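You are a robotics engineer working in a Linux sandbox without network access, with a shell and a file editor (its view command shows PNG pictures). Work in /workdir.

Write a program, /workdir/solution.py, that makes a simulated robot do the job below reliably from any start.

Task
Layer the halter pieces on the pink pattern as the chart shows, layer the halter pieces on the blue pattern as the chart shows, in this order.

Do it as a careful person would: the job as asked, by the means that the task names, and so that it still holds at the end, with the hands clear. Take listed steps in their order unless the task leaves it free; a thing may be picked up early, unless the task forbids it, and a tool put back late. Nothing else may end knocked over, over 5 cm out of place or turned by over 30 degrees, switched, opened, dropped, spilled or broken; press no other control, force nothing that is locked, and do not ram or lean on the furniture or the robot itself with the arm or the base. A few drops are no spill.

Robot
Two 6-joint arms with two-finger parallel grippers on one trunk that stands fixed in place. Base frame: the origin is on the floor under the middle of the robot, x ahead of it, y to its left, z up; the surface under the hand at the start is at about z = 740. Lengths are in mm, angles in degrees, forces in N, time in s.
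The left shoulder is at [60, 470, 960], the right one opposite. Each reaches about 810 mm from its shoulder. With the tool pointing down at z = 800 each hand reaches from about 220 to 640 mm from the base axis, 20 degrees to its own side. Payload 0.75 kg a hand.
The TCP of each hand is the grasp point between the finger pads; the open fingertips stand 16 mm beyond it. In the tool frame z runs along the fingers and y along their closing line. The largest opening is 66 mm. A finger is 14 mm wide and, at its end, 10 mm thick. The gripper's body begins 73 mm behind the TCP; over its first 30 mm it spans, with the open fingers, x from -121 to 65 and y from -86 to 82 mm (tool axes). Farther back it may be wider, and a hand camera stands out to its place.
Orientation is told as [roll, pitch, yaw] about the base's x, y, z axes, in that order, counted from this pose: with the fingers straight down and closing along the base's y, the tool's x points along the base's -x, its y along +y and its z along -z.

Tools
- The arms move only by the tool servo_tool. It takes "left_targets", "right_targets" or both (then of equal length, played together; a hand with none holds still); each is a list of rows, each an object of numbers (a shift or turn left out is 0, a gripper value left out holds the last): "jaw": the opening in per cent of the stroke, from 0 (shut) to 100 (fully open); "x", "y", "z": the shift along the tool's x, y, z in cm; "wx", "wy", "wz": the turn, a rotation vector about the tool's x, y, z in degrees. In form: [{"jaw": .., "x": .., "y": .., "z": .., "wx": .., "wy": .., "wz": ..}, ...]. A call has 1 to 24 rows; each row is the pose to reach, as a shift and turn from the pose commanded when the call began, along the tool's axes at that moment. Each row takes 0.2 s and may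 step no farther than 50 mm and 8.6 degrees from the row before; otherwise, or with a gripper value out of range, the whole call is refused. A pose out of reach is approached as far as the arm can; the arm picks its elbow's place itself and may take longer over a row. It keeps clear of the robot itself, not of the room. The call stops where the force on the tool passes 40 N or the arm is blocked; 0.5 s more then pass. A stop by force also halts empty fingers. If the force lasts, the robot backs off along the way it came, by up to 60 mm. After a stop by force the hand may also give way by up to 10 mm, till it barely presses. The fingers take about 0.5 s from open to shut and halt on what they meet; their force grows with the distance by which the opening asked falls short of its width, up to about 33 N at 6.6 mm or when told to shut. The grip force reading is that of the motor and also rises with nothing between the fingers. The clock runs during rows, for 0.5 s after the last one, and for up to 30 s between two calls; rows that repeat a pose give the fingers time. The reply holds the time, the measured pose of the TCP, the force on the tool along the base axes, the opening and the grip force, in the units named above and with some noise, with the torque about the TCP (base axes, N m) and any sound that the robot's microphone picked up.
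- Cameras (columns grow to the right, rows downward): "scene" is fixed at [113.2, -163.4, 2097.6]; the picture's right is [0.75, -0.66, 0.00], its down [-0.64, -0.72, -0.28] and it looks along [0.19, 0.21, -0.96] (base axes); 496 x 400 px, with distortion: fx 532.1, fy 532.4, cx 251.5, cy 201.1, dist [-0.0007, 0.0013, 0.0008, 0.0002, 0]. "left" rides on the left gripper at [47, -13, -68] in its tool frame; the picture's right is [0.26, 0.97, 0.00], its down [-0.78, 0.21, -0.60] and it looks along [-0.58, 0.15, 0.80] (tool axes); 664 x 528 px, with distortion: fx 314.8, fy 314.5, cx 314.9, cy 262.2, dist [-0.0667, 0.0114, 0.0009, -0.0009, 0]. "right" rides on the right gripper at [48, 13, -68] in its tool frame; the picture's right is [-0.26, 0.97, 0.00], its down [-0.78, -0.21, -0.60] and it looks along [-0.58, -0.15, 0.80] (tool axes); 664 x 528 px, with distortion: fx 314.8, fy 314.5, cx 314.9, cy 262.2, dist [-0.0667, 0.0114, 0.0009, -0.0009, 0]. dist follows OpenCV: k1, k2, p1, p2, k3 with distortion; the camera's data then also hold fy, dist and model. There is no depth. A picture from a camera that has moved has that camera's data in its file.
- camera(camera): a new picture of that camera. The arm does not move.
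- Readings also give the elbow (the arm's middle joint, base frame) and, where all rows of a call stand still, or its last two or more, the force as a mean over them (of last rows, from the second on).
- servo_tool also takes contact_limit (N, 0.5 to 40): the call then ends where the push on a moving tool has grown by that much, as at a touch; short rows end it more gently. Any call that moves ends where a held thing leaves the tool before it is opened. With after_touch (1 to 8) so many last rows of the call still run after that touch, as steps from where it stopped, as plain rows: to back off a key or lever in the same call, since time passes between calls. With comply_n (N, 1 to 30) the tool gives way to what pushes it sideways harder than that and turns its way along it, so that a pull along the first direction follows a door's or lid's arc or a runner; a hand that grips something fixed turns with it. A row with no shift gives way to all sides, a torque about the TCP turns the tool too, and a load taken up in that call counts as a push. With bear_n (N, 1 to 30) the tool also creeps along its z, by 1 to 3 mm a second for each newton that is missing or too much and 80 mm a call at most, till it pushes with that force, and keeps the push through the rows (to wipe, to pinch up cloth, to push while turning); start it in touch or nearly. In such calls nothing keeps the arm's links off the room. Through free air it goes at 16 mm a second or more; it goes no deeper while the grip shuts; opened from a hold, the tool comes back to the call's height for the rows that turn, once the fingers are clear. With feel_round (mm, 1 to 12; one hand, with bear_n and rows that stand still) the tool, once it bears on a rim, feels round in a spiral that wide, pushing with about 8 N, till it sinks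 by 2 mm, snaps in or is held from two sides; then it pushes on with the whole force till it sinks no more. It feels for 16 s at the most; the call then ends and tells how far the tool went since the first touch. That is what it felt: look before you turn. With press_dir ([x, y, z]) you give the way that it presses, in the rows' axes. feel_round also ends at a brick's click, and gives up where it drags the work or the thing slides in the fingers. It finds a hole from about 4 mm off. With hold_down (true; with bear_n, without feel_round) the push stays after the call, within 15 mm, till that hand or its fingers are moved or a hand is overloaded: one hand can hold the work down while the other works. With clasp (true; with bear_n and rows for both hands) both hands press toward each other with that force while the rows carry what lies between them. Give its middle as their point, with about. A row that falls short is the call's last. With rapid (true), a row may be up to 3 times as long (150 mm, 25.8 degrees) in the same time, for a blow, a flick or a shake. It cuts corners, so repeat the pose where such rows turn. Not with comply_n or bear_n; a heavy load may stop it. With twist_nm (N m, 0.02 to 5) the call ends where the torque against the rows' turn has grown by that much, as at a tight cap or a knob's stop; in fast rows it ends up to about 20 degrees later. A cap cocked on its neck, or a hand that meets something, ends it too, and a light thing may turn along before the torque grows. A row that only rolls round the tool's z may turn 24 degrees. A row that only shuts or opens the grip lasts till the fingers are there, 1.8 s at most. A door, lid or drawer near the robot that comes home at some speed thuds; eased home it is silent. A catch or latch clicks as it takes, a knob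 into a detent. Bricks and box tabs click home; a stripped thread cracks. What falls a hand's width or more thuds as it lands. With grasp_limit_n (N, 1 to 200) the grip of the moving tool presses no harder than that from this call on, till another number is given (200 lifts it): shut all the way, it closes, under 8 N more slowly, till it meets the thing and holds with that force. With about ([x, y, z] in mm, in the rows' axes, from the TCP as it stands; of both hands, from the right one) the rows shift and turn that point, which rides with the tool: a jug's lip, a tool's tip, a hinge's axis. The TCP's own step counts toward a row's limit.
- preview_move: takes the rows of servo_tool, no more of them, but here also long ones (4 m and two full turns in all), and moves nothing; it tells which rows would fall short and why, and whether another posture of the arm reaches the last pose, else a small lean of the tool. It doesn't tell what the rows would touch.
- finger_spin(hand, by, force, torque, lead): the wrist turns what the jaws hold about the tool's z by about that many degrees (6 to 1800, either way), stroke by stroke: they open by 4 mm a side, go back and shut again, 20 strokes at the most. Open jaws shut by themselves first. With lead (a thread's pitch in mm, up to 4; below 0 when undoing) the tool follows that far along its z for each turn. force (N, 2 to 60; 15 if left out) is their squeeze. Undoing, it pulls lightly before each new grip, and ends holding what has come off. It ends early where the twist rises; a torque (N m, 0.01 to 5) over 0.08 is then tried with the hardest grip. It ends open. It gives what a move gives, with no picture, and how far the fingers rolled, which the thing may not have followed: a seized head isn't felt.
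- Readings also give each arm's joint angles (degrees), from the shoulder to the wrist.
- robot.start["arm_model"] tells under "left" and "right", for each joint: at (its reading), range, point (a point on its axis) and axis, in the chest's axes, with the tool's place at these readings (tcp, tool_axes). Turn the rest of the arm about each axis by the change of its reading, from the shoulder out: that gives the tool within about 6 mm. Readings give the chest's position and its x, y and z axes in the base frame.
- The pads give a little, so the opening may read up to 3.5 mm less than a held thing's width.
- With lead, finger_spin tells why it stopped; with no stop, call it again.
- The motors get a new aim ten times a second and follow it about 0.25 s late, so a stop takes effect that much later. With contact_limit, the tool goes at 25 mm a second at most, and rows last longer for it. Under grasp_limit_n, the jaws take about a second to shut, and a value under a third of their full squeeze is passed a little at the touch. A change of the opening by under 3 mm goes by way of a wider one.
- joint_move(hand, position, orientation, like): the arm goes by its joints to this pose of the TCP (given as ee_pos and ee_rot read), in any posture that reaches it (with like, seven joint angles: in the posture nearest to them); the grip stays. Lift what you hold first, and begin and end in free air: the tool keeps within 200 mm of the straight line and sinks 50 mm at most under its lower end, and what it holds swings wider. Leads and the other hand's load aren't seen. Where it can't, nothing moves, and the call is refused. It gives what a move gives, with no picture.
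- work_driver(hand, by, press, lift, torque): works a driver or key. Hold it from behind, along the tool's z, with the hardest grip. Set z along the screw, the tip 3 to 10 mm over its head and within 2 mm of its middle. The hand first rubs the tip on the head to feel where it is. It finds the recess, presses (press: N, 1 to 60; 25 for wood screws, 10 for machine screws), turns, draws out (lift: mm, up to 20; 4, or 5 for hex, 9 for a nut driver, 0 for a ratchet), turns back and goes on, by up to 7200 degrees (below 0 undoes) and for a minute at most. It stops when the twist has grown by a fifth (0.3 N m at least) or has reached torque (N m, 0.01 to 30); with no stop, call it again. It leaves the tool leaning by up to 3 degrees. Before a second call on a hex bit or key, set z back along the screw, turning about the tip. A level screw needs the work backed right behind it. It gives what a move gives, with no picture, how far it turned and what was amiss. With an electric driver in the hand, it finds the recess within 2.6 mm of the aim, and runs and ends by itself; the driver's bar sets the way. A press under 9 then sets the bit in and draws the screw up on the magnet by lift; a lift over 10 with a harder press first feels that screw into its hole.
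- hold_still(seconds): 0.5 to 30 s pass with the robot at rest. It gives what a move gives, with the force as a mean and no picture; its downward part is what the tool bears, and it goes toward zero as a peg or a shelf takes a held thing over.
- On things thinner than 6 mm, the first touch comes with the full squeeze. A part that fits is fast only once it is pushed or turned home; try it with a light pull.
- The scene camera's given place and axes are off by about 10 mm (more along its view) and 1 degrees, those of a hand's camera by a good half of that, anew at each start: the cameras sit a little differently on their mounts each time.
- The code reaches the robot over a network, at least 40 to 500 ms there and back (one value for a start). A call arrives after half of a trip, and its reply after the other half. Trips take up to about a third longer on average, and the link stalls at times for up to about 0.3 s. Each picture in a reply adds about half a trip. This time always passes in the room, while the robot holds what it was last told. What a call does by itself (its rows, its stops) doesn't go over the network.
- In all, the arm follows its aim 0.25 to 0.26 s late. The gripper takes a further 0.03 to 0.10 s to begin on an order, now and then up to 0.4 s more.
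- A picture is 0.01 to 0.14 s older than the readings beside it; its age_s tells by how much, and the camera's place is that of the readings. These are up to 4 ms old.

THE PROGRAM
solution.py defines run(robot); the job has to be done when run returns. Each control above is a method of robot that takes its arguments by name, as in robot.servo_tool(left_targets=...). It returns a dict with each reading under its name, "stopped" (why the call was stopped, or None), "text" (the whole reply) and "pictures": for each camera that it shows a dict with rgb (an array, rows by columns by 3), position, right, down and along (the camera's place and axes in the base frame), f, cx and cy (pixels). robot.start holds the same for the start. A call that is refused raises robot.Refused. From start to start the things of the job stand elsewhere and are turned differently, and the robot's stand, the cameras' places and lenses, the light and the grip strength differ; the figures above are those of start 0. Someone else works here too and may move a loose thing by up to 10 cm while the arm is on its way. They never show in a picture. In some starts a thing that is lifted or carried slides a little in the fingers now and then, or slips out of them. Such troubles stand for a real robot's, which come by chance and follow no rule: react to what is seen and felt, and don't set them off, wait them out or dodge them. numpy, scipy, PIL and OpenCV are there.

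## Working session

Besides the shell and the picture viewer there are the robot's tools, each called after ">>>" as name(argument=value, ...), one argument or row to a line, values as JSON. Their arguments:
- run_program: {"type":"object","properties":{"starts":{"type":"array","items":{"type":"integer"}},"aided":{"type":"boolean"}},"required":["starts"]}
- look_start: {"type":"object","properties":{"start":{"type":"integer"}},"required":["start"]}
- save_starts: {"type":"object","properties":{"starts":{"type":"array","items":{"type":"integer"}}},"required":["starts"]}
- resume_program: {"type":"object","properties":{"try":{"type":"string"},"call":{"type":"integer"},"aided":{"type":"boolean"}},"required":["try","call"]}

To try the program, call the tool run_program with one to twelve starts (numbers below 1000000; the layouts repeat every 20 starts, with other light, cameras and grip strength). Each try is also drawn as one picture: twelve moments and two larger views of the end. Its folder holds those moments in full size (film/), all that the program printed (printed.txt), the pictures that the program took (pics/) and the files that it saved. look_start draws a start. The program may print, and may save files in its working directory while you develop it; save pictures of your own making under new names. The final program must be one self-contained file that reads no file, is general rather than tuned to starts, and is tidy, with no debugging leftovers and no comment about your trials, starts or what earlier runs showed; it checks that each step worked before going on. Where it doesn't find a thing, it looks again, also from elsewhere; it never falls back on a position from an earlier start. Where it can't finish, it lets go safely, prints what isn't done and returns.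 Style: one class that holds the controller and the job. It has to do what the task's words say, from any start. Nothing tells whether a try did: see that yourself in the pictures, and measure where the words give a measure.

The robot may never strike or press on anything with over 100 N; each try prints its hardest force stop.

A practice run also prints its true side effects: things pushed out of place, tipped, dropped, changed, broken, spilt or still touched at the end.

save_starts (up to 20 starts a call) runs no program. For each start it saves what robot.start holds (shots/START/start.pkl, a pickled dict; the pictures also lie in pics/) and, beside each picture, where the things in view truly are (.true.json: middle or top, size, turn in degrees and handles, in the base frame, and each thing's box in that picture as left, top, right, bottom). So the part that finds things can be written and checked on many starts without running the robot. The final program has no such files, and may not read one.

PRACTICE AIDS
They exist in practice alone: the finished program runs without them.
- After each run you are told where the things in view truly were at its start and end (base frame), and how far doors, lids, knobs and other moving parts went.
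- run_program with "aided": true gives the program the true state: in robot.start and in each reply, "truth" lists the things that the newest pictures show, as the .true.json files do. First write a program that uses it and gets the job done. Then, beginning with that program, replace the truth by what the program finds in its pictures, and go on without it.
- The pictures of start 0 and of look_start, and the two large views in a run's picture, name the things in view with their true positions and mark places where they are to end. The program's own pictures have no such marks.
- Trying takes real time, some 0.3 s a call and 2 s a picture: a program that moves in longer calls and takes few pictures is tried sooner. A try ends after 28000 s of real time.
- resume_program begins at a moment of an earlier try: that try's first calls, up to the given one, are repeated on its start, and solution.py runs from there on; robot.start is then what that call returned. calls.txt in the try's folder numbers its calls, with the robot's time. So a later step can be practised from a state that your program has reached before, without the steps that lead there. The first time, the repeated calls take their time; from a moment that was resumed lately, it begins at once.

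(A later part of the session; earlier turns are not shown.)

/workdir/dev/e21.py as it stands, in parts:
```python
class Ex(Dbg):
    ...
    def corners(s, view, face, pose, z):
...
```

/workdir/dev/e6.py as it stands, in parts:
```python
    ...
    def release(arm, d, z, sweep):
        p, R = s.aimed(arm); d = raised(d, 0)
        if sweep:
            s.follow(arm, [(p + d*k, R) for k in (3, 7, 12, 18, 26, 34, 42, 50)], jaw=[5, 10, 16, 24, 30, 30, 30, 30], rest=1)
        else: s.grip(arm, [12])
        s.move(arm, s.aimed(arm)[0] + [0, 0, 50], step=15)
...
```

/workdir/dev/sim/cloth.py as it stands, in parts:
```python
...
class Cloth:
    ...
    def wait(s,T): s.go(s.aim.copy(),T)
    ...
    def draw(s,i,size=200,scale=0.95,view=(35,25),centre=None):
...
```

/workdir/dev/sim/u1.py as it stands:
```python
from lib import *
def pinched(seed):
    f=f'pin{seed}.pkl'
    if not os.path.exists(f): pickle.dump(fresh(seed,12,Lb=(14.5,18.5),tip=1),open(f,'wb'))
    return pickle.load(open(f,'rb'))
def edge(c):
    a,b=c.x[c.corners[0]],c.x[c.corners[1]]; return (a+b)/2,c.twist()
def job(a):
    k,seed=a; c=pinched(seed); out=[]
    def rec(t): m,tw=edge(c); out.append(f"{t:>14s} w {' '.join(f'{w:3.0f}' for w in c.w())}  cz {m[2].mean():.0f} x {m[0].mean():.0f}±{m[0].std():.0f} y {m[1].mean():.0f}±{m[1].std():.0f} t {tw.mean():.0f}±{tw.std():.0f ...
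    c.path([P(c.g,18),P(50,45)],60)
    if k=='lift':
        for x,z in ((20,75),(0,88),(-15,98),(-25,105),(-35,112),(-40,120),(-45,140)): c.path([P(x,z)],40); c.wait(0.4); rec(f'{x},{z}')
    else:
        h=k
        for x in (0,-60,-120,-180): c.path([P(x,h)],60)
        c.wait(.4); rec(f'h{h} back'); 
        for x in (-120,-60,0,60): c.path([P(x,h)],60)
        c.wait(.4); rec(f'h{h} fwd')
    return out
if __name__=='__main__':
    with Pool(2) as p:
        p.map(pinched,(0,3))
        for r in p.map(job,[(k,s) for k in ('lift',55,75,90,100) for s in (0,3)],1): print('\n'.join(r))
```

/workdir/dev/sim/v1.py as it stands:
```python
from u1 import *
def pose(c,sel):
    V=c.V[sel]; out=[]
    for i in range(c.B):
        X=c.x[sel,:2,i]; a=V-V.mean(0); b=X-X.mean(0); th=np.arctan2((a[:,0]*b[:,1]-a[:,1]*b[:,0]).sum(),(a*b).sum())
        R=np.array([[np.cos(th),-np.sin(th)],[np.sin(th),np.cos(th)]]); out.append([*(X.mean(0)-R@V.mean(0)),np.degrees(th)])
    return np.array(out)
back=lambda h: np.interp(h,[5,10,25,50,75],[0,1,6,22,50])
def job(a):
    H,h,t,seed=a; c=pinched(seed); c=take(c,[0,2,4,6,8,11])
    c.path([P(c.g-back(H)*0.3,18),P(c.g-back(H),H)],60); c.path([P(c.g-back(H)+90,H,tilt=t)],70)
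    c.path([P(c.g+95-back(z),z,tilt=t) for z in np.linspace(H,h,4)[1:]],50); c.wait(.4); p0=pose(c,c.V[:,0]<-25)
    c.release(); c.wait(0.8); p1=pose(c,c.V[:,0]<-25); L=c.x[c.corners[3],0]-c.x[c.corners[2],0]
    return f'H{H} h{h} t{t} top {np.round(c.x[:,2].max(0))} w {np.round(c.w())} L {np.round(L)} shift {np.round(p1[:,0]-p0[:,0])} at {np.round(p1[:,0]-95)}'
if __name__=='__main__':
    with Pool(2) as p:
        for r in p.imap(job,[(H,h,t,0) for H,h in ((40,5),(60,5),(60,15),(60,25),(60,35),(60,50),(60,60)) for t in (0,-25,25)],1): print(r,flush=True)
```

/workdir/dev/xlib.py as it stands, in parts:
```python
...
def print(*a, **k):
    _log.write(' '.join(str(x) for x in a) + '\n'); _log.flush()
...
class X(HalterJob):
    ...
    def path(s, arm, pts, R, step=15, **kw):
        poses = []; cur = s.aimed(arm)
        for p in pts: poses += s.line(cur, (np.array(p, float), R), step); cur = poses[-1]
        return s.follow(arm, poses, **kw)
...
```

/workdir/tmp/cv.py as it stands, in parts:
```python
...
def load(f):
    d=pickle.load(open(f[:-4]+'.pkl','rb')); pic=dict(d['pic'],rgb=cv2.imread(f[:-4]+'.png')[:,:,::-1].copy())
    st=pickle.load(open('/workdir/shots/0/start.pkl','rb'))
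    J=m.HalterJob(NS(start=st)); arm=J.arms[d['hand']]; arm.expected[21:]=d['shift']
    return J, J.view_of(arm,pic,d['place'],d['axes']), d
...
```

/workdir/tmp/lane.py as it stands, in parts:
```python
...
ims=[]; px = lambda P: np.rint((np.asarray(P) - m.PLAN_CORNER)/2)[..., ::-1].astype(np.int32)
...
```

View /workdir/start0/pics/000_scene.png

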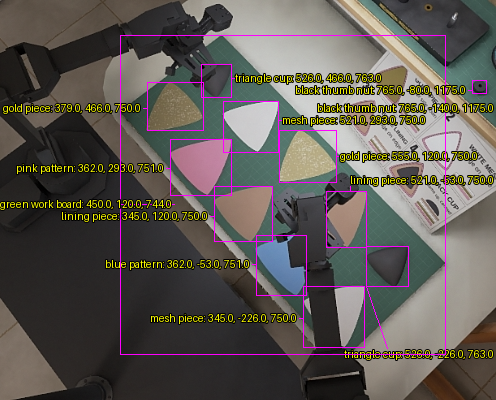

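```bash
cd /workdir/dev/sim; cat > w1.py <<'E'
from u1 import *
import sys
from v1 import pose
slack=lambda h: np.interp(h,[10,25,50,60,80,100],[0,5,21,30,48,67])
def towed(seed,h=36):
    f=f'tow{seed}_{h}.pkl'
    if not os.path.exists(f):
        c=pinched(seed); c.path([P(c.g,14),P(c.g-slack(h),h),P(c.g-slack(h)+100,h)],60); c.wait(.4); pickle.dump(c,open(f,'wb'))
    return pickle.load(open(f,'rb'))
def job(a):
    k,seed=a; c=towed(seed); p0=pose(c,c.V[:,0]<-25); fr=[]
    show=(0,4,8,11)
    for x,z,t in S[k]:
        c.path([P(c.g+100+x,z,tilt=t)],55); fr.append([c.draw(i,150,0.75,(0,10)) for i in show])
    c.wait(.3); c.release(); c.wait(0.8); p1=pose(c,c.V[:,0]<-25); L=c.x[c.corners[3],0]-c.x[c.corners[2],0]
    fr.append([c.draw(i,150,0.75,(35,35)) for i in show])
    return f'{k:8s} top {np.round(c.x[:,2].max(0)).astype(int)} w {np.round(c.w()).astype(int)} L {np.round(L).astype(int)} at {np.round(p1[:,0]-100).astype(int)}',fr
S={'plain':[(-12,36,0)],
   'half':[(-45,65,0),(-80,60,0),(-45,50,0),(-22,36,0)],
   'deep':[(-45,65,0),(-110,55,0),(-55,50,0),(-22,36,0)],
   'low':[(-40,40,0),(-100,40,0),(-50,40,0),(-22,30,0)]}
if __name__=='__main__':
    with Pool(2) as p:
        p.map(towed,(0,3)); ims=[]
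        for r,fr in p.imap(job,[(k,s) for k in S for s in (0,3)],1):
            print(r,flush=True); ims.append(fr)
        pickle.dump(ims,open('w1.pkl','wb'))
E
time OMP_NUM_THREADS=1 python w1.py
```

```text
plain    top [0 0 0 0 0 0 0 0 0 0 0 0] w [146 146 146 146 146 146 146 146 146 146 146 146] L [148 150 147 149 148 148 148 150 150 150 150 149] at [-2 -1 -2 -1 -2 -4 -3  0  0 -2  1  0]
plain    top [0 0 0 0 0 0 0 0 0 0 0 0] w [146 146 146 146 146 146 146 146 146 146 146 146] L [149 150 149 149 146 149 147 148 150 149 149 150] at [ 0 -3  0 -1 -5  1 -5 -1 -2  1  2  1]
half     top [0 0 0 0 0 0 0 0 0 0 0 0] w [146 146 146 146 146 146 146 146 146 146 146 146] L [148 150 147 149 148 148 148 149 149 150 149 149] at [-2 -1 -1 -1 -2 -4 -2  1  0 -2  0  0]
half     top [0 0 0 0 0 0 0 0 0 0 0 0] w [146 146 146 146 146 146 146 146 146 146 146 146] L [149 150 149 150 146 149 147 148 150 149 149 149] at [ 1 -2  0 -1 -5  1 -5 -1 -2  0  2  2]
deep     top [0 0 0 0 0 0 0 0 0 0 0 0] w [146 146 146 146 146 146 146 146 146 146 146 146] L [148 150 147 149 148 148 148 149 149 150 149 149] at [-2 -1 -2 -1 -2 -4 -2  1  0 -2  0  0]
deep     top [0 0 0 0 0 0 0 0 0 0 0 0] w [146 146 146 146 146 146 146 146 146 146 146 146] L [149 150 149 150 146 149 147 148 150 149 149 149] at [ 1 -2  0 -1 -5  1 -5 -1 -2  0  2  2]
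low      top [0 0 0 0 0 0 0 0 0 0 0 0] w [146 146 146 146 146 146 146 146 146 146 146 146] L [148 150 147 149 148 148 148 149 150 150 149 149] at [-2 -1 -2 -1 -2 -4 -2 -1 -1 -2  1  0]
low      top [0 0 0 0 0 0 0 0 0 0 0 0] w [146 146 146 146 146 146 146 146 146 146 146 146] L [149 150 149 149 146 149 147 148 150 149 149 150] at [ 0 -2  0 -1 -5  1 -5 -1 -2  1  2  1]
real	0m32.817s
user	1m1.057s
sys	0m0.279s
```

```bash
cd /workdir; ls runs | tail -30; ls runs/028_start1 | head -60; cat runs/028_start1/log.txt
```

```text
025_start4
025_start5
025_start6
025_start7
025_start8
026_start0
026_start1
026_start12
026_start15
026_start2
026_start3
026_start4
026_start5
027_start0
027_start1
027_start12
027_start15
027_start2
027_start3
027_start4
027_start5
027_start6
027_start7
028_start0
028_start1
028_start12
028_start15
028_start2
028_start3
028_start4
calls.txt
film
film.png
log.txt
p_001_survey.npy
p_001_survey.png
p_004_lane.npy
p_004_lane.png
p_007_lane.npy
p_007_lane.png
pics
printed.txt
solution.py
x_002_seepink_left.pkl
x_002_seepink_left.png
x_003_seegold_left.pkl
x_003_seegold_left.png
x_005_release_left.pkl
x_005_release_left.png
x_006_seegold_left.pkl
x_006_seegold_left.png
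x_008_release_left.pkl
x_008_release_left.png
x_009_donegold_left.pkl
x_009_donegold_left.png
x_010_stack_left.pkl
x_010_stack_left.png
x_011_rub_left.pkl
x_011_rub_left.png
x_012_stack_left.pkl
x_012_stack_left.png
x_013_stack_left.pkl
x_013_stack_left.png
x_014_stack_left.pkl
x_014_stack_left.png
x_015_stack_left.pkl
x_015_stack_left.png
x_016_stack_left.pkl
x_016_stack_left.png
x_017_stack_left.pkl
x_017_stack_left.png
x_018_stack_left.pkl
x_018_stack_left.png
survey 64 [8, 8] [array([0., 0.]), array([0., 0.])] gold2 mesh2 lini2 cup2 pink1 blue1
 see pink l [309.1 141.3] 0.1 fit 0.77 1.00 t64
 see glitter l [309.7 314.4] -179.9 fit 0.88 1.00 t71
  tow flip l corner 0 facing -1 bend 48.0 cost 110 to [358.8 353.7] 48.1
  pinch l [-5.8 -0.4] h 0.6 pitch 0.0 skew 0.0 o 1.6 lands 1 stops 1
  release miss [ 3.7 -3.1  1.9] o 1.5
 see plain l [359.1 345.7] 46.2 fit 0.95 1.00 t109
  tow home l corner -1 facing 1 bend -46.2 cost 39 to [309.1 141.3] 0.1
  pinch l [-7.4  0.6] h 1.0 pitch 0.0 skew 0.0 o 1.8 lands 1 stops 1
  release miss [-0.7 -0.9 -0. ] o 1.8
RESULT pink gold False [-1.8 -7.1] 1.3 f 0.77 0.98 true [-3. -8.] top 758.0 axle [7.3 1.8] corner [7.3 4.4] t151
PAT [[-2, -7], [-3, -11], [1, -9]] top 758 pat [-0.7  1.2] 
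   touch r 348 5.4/8 5.3/12 5.3/12 [-0.4  0.3]
   stroke c1 roll 40 side 1 want [ 3. 11.] hand [5.6 9.9] +0.3/0 +0.3/1 +0.4/0
PAT [[-2, -4], [2, -2], [-1, 0]] top 757 pat [0.3 0. ] got [5.6 9.1]
   touch r 444 6.2/8 6.1/7 6.1/8 6.1/8 5.9/10 5.9/11 5.9/12 [ 4.9 -3.9]
   stroke c0 roll 48 side 1 want [1.6 4.1] hand [0.3 2.7] +0.6/1 -0.1/2
PAT [[4, -4], [7, -3], [4, -1]] top 757 pat [0.2 0.2] got [ 5.4 -0.1]
   touch r 347 5.6/10 5.5/12 5.5/14 [-1.1 -1. ]
   stroke c1 roll 40 side 1 want [-6.5  3.1] hand [-2.6  1.3] +0.5/3 +0.6/4 +0.5/4
PAT [[3, -3], [6, -3], [3, -1]] top 757 pat [-0. -0.] got [-1.1 -0.1]
   touch r 347 6.6/8 6.3/10 6.2/11 6.3/10 6.4/12 6.2/14 [ 6.9 -5.5]
   stroke c1 roll 48 side 1 want [-5.5  3.1] hand [-5.7  4.5] +0.2/-1 +0.3/-2 -0.0/-1
PAT [[2, -2], [6, 1], [2, 3]] top 757 pat [-0.  -1.7] got [0.1 1.8]
   touch r 345 6.0/10 5.7/12 5.6/13 [ 2.2 -3.8]
   stroke c1 roll 48 side -1 want [-6.1 -0.7] hand [-3.1 -0.1] +0.1/2 +0.4/2 +0.2/3
PAT [[-1, 0], [0, -2], [1, 0]] top 757 pat [0.4 0.1] got [-5.  -2.5]
CONVERGED
   touch r 443 6.2/9 6.1/10 6.1/9 6.1/10 5.7/12 5.9/12 5.8/14 [ 6.9 -4.9]
   stroke c0 roll 48 side 1 want [7.2 0.2] hand [ 3.6 -1.8] +0.2/1 +0.1/3 +0.1/4
PAT [[3, -8], [6, -6], [2, -5]] top 757 pat [-0.   1.1] got [ 9.9 -7. ]
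   touch r 413 3.3/6 2.8/5 1.0/6 0.6/5 -1.0/5 -1.2/8 -1.2/10 [-0.5  2.1]
   stroke centre side 1 want [-6.1  5.6] hand [-2.2  1.6] +0.2/2 +4.3/5 +4.6/6
HANG
```

```bash
cd /workdir; grep -H "RESULT" runs/02[678]*/log.txt | cut -c1-170; cat dev/crop.py; cat tmp/cv.py
```

```text
runs/026_start0/log.txt:RESULT pink gold False [-3.7 -0.9] -3.6 f 0.33 0.51 true [ 2. -5.] top 774.0 axle [ 1.9 -1. ] corner [ 1.7 -8.6] t192
runs/026_start1/log.txt:RESULT pink gold True [ 0.5 -2.5] 3.4 f 0.50 0.81 true [ 0. -4.] top 766.0 axle [2.8 0.3] corner [2.5 7.5] t206
runs/026_start12/log.txt:RESULT pink gold False [ 2.5 -4.5] -2.9 f 0.15 0.39 true [ -6. -18.] top 777.0 axle [1.8 5.8] corner [ 1.6 -0.3] t475
runs/026_start15/log.txt:RESULT pink gold False [ 2.2 -5.8] 1.3 f 0.81 1.00 true [ 2. -7.] top 758.0 axle [4.1 4.4] corner [4.1 7.2] t207
runs/026_start2/log.txt:RESULT pink gold False [-0.5 -0.4] 0.3 f 0.27 0.51 true [2. 0.] top 771.0 axle [ 0.7 -0.4] corner [0.7 0.4] t184
runs/026_start3/log.txt:RESULT pink gold False [-0.9 -0.7] 0.3 f 0.29 0.46 true [-1. -1.] top 770.0 axle [ 1.1 -0.5] corner [1.1 0.2] t208
runs/026_start4/log.txt:RESULT pink gold False [-0.4 -1.2] 0.8 f 0.31 0.60 true [ 1. -2.] top 770.0 axle [ 1.4 -0.1] corner [1.4 1.5] t219
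runs/026_start5/log.txt:RESULT pink gold False [ 1.4 -1.9] -2.1 f 0.14 0.45 true [  2. -18.] top 756.0 axle [0.3 3.1] corner [ 0.2 -1.4] t196
runs/027_start0/log.txt:RESULT pink gold False [-2.5 -0.5] 0.5 f 0.21 0.35 true [-1. -3.] top 779.0 axle [ 1.9 -2.1] corner [ 1.9 -1. ] t150
runs/027_start1/log.txt:RESULT pink gold False [-2.9 -0.4] -3.9 f 0.49 0.54 true [ 1. -3.] top 774.0 axle [ 0.9 -0.6] corner [ 0.7 -8.7] t172
runs/027_start12/log.txt:RESULT pink gold False [-1.3 -0.7] 0.8 f 0.27 0.45 true [ 1. -2.] top 774.0 axle [ 1.4 -1.1] corner [1.4 0.7] t170
runs/027_start15/log.txt:RESULT pink gold False [ 3.3 -0.2] 3.7 f 0.30 0.49 true [ 1. -5.] top 771.0 axle [-0.6  1.3] corner [-0.8  9.1] t169
runs/027_start2/log.txt:RESULT pink gold False [-1.7 -1.2] -5.8 f 0.29 0.51 true [ 4. -6.] top 772.0 axle [0.6 1.7] corner [ -0.  -10.4] t158
runs/027_start3/log.txt:RESULT pink gold False [ 1.9 -0. ] 1.7 f 0.29 0.55 true [-1. -3.] top 770.0 axle [-0.5  0.9] corner [-0.6  4.5] t158
runs/027_start4/log.txt:RESULT pink gold False [-1.2 -3. ] 3.2 f 0.76 1.00 true [-2. -5.] top 758.0 axle [ 4.  -0.7] corner [3.8 5.9] t168
runs/027_start5/log.txt:RESULT pink gold False [-0.3 -1.2] 0.8 f 0.26 0.43 true [ 0. -2.] top 771.0 axle [1.4 0. ] corner [1.4 1.7] t152
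runs/027_start6/log.txt:RESULT pink gold False [-3.7 -6. ] 0.9 f 0.82 0.99 true [-4. -7.] top 759.0 axle [ 7.3 -0.3] corner [7.3 1.5] t157
runs/027_start7/log.txt:RESULT pink gold False [-0.   0.4] 3.0 f 0.28 0.45 true [-4.  1.] top 774.0 axle [ 0.5 -1.5] corner [0.3 4.8] t154
runs/027_start7/log.txt:RESULT pink mesh True [-2.8  2.9] 1.4 f 0.70 0.86 true [-4.  3.] top 772.0 t359
runs/027_start7/log.txt:RESULT pink lining True [-0.1  1.3] 1.2 f 0.77 0.92 true [-4.  0.] top 782.0 t471
runs/028_start0/log.txt:RESULT pink gold False [ 0.9 -2.7] 1.7 f 0.28 0.47 true [-1. -3.] top 771.0 axle [2.3 1.5] corner [2.2 5.1] t151
runs/028_start1/log.txt:RESULT pink gold False [-1.8 -7.1] 1.3 f 0.77 0.98 true [-3. -8.] top 758.0 axle [7.3 1.8] corner [7.3 4.4] t151
runs/028_start12/log.txt:RESULT pink gold False [-0.5  2.7] 3.4 f 0.26 0.45 true [-1.  2.] top 771.0 axle [-1.1 -3.3] corner [-1.3  3.9] t163
runs/028_start15/log.txt:RESULT pink gold False [-3.6 -1.9] 7.3 f 0.76 1.00 true [-3. -4.] top 758.0 axle [ 5.5 -5.1] corner [ 4.6 10.1] t232
runs/028_start2/log.txt:RESULT pink gold False [-3.3 -8.6] 0.0 f 0.88 0.97 true [-4. -8.] top 759.0 axle [9.  1.8] corner [9.  1.8] t138
runs/028_start3/log.txt:RESULT pink gold False [-0.5 -0.7] 0.1 f 0.24 0.39 true [ 2. -1.] top 775.0 axle [ 0.9 -0.1] corner [0.9 0.2] t272
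runs/028_start4/log.txt:RESULT pink gold True [-1.6 -5.2] 1.2 f 0.78 1.00 true [-2. -6.] top 758.0 axle [5.6 1. ] corner [5.5 3.5] t155
import sys,cv2,numpy as np,os
# crop.py out cols scale x0 y0 x1 y1 files   (crop after rotating)
out,cols,scale=sys.argv[1],int(sys.argv[2]),float(sys.argv[3]); x0,y0,x1,y1=map(int,sys.argv[4:8]); ims=[]
for f in sys.argv[8:]:
    a=cv2.imread(f)
    if 'left' in os.path.basename(f) or 'right' in os.path.basename(f): a=cv2.rotate(a,cv2.ROTATE_180)
    a=cv2.resize(a[y0:y1,x0:x1],None,fx=scale,fy=scale,interpolation=cv2.INTER_AREA if scale<1 else cv2.INTER_CUBIC)
    a=(255*(a/255.)**0.8).astype(np.uint8)
    cv2.putText(a,f.split('/')[-2][4:].replace('start','s')+' '+os.path.basename(f)[2:-4],(4,14),0,0.45,(0,255,255),1); ims.append(a)
while len(ims)%cols: ims.append(np.zeros_like(ims[0]))
cv2.imwrite(out,np.vstack([np.hstack(ims[i:i+cols]) for i in range(0,len(ims),cols)]))
import sys, pickle, cv2, numpy as np; sys.path[:0]=['/workdir/dev']
import final as m
from types import SimpleNamespace as NS
np.set_printoptions(precision=1, suppress=True, linewidth=170)
def load(f):
    d=pickle.load(open(f[:-4]+'.pkl','rb')); pic=dict(d['pic'],rgb=cv2.imread(f[:-4]+'.png')[:,:,::-1].copy())
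    st=pickle.load(open('/workdir/shots/0/start.pkl','rb'))
    J=m.HalterJob(NS(start=st)); arm=J.arms[d['hand']]; arm.expected[21:]=d['shift']
    return J, J.view_of(arm,pic,d['place'],d['axes']), d
def top(J,view,centre,z,half=110,k=2):
    g=np.arange(half,-half,-1/k); cells=centre+np.stack(np.meshgrid(g,g,indexing='ij'),-1)
    px,_=J.pixels_of(view,m.raised(cells,z)); im=m.sample(view.picture['rgb'][:,:,::-1].copy(),px)
    return im, lambda p: tuple(np.rint((half-(p-centre))[::-1]*k).astype(int).tolist())
if __name__=='__main__':
    ims=[]
    for f in sys.argv[2:]:
        J,view,d=load(f); pose=d['stacks']['pink']['pose']; z=m.PATTERN_Z+1.4
        c,fit=J.find_corners(view,'plain',pose,z); im,to=top(J,view,m.placed(m.CENTROID,pose)+[12,0],z,105,1.6)
        for p in m.placed(m.TIPS,pose): cv2.drawMarker(im,to(p),(255,0,0),cv2.MARKER_CROSS,7)
        if c is not None:
            for p in c: cv2.circle(im,to(p),2,(0,0,255),-1)
            print(f[-36:], (c-m.placed(m.TIPS,pose)).round(1).tolist(), round(fit,2))
        ims.append(im)
    while len(ims)%4: ims.append(ims[0]*0)
    cv2.imwrite(sys.argv[1],np.vstack([np.hstack(ims[i:i+4]) for i in range(0,len(ims),4)]))
```

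```bash
cd /workdir; python dev/crop.py tmp/a.png 4 1.2 170 90 520 400 runs/027_start{0,1,12,15,2,3,5,7}/*donegold*.png; python dev/crop.py tmp/b.png 4 0.75 100 60 600 480 $(for s in 0 1 12 15 4 6; do ls runs/027_start$s/*release*.png | tail -1; done) $(for s in 1 2 4 15 3 0; do ls runs/028_start$s/*release*.png | tail -1; done)
```

```text
(no output)
```

View /workdir/tmp/a.png

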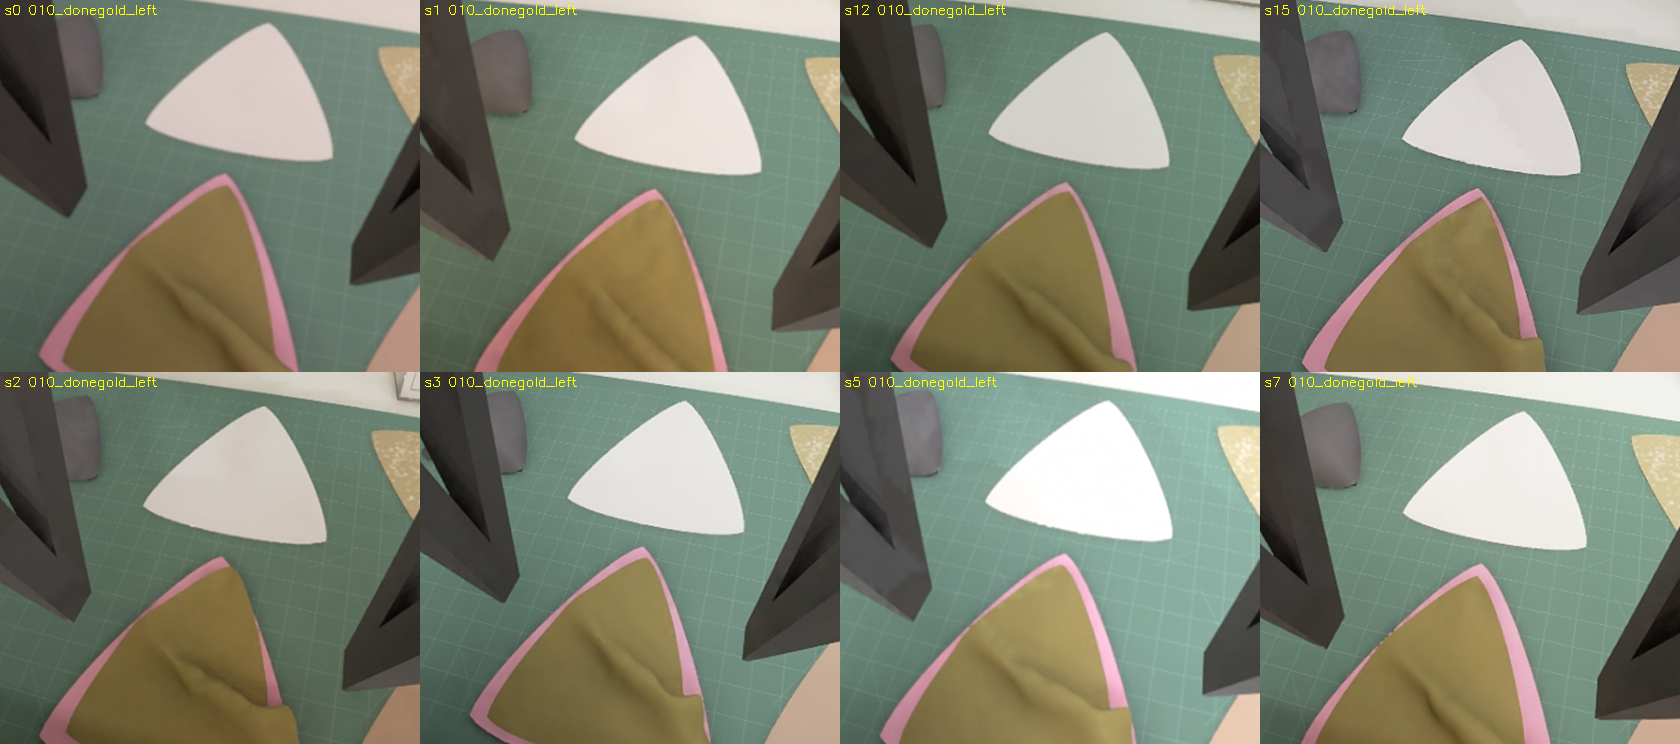

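View /workdir/tmp/b.png

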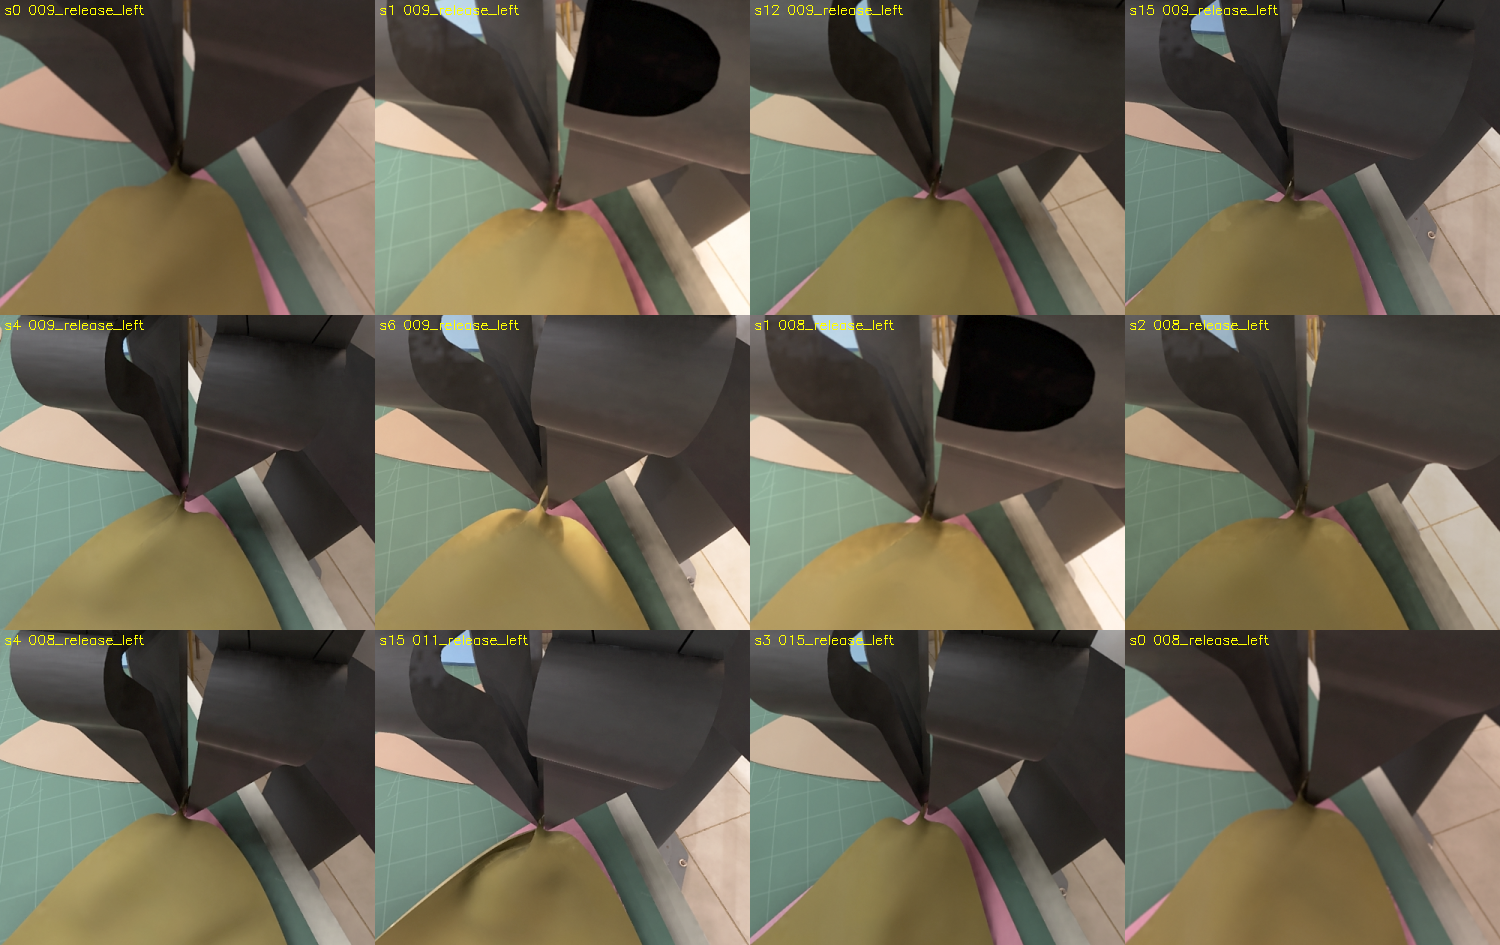

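```bash
cd /workdir; for s in 0 12 3; do grep -E "PAT|stroke|HANG" runs/028_start$s/log.txt | cut -c1-130; echo; done; python tmp/cv.py tmp/a.png runs/028_start0/x_*stack*.png runs/028_start12/x_*stack*.png >/dev/null
```

```text
PAT [[-5, -3], [-3, -11], [13, -5]] top 771 pat [-0.4  0.8] 
   stroke c2 roll 48 side 1 want [-12.9   5.3] hand [-9.8  4.2] +0.7/4 +0.9/3 +0.8/3
PAT [[-13, -3], [-9, -3], [-4, -1]] top 764 pat [ 2.2 -1.1] got [-14.9   3.6]
   stroke c0 roll 48 side 1 want [12.6  2.9] hand [7.4 1.6] -0.5/5 -0.4/5 -0.5/5
PAT [[-1, 2], [2, -1], [8, 2]] top 764 pat [-2.  -1.2] got [9.4 3.3]
   stroke c2 roll 48 side -1 want [-7.5 -2.1] hand [-3.9 -2.5] -0.2/2 -0.2/3 -0.1/3
PAT [[-6, -4], [-2, -6], [1, -4]] top 763 pat [0.2 1. ] got [-6.9 -3.9]
   stroke c0 roll 48 side 1 want [6.2 4.4] hand [0.7 0.6] +0.1/2 +0.4/4 +0.3/7
HANG

PAT [[-5, 9], [-9, -8], [18, 0]] top 771 pat [-0.3 -1. ] 
   stroke c2 roll 48 side -1 want [-18.4  -0.3] hand [-13.7  -0.2] +0.7/4 +0.6/4 +0.6/5
PAT [[-18, 1], [-18, -7], [1, -3]] top 768 pat [1.  0.6] got [-16.3  -2.2]
   stroke c0 roll 48 side -1 want [18.4 -0.7] hand [15.5  0.7] +0.3/4 +0.2/3 +0.2/3
PAT [[0, 4], [1, -3], [19, 0]] top 768 pat [-0.9 -1. ] got [17.7  2.3]
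   stroke c2 roll 48 side -1 want [-19.1  -0.4] hand [-12.4  -0.1] +0.6/7 +0.6/7 +0.9/7
PAT [[-8, -1], [-4, -1], [4, 3]] top 767 pat [-0.3  0.4] got [-15.1   2.8]
   stroke c0 roll 40 side 1 want [8.4 0.9] hand [ 3.4 -0.5] -0.1/3 -0.3/5 -0.2/5
PAT [[-3, 1], [1, 0], [10, 3]] top 767 pat [-0.  -0.4] got [5.2 1.2]
   stroke c2 roll 40 side -1 want [-10.1  -3.4] hand [-5.5 -0.5] +0.1/5 +0.2/5 +0.5/5
PAT [[-9, -4], [-3, -1], [3, 2]] top 767 pat [0.1 0.5] got [-7.6 -0.8]
   stroke c0 roll 48 side 1 want [9.1 3.7] hand [6.8 3. ] -0.0/2 -0.2/2 -0.1/2
PAT [[1, -1], [6, 1], [13, 4]] top 767 pat [ 0.1 -0.7] got [10.1  2.1]
   stroke centre side -1 want [-12.8  -3.7] hand [-10.8  -4.6] +0.3/1 +0.2/2 +0.4/2
PAT [[-11, -8], [3, 0], [-2, 3]] top 766 pat [0.3 0.8] got [-14.9   0.3]
   stroke centre side 1 want [10.6  8.3] hand [11.6  4.2] +0.1/1 -0.1/0 +0.2/2
PAT [[-2, -6], [13, 8], [4, 11]] top 766 pat [-0.2 -0.5] got [8.1 2.3]

PAT [[-3, -6], [2, -7], [13, 2]] top 775 pat [-0.7 -0. ] 
   stroke c2 roll 48 side -1 want [-12.5  -2.2] hand [-8.1  0. ] +0.3/5 +0.4/5 +0.8/5
PAT [[-11, -11], [-1, -7], [-2, 1]] top 775 pat [-0.2  0.2] got [-15.3  -1. ]
   stroke c0 roll 40 side 1 want [10.7 11.1] hand [ 7.2 10.1] -0.1/6 +0.6/5 +0.4/3
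PAT [[0, -1], [4, -5], [10, 1]] top 771 pat [ 0.2 -0.5] got [10.7  9.9]
   stroke c2 roll 48 side -1 want [-10.   -0.7] hand [-4.6  1.1] +0.4/4 +0.1/5 +0.4/6
PAT [[-5, -2], [3, -4], [1, 3]] top 769 pat [-0.   0.4] got [-8.9  2.2]
   stroke c0 roll 40 side 1 want [4.7 2.5] hand [1.5 1.3] +0.3/2 +0.2/3
PAT [[-2, 0], [5, -2], [4, 4]] top 768 pat [-0.1 -0.2] got [2.5 2.4]
   stroke c2 roll 40 side -1 want [-3.7 -3.7] hand [-0.4 -1.1] +0.1/3 -0.0/4
PAT [[-4, -3], [3, -6], [4, 4]] top 767 pat [0.2 0.3] got [0.6 0.2]
   stroke c1 roll 48 side 1 want [-2.8  5.9] hand [-0.4  4.7] +0.7/1 -0.1/1 +0.7/2
PAT [[-3, -1], [5, -1], [3, 7]] top 764 pat [-0.1 -0.2] got [2.3 4.3]
   stroke centre side -1 want [-2.6 -6.9] hand [ 1.  -6.3] +0.0/1 +0.1/2 -0.0/2
PAT [[0, -11], [8, -10], [3, -4]] top 763 pat [-0.2  1.1] got [ -0.1 -10.2]
HANG
```

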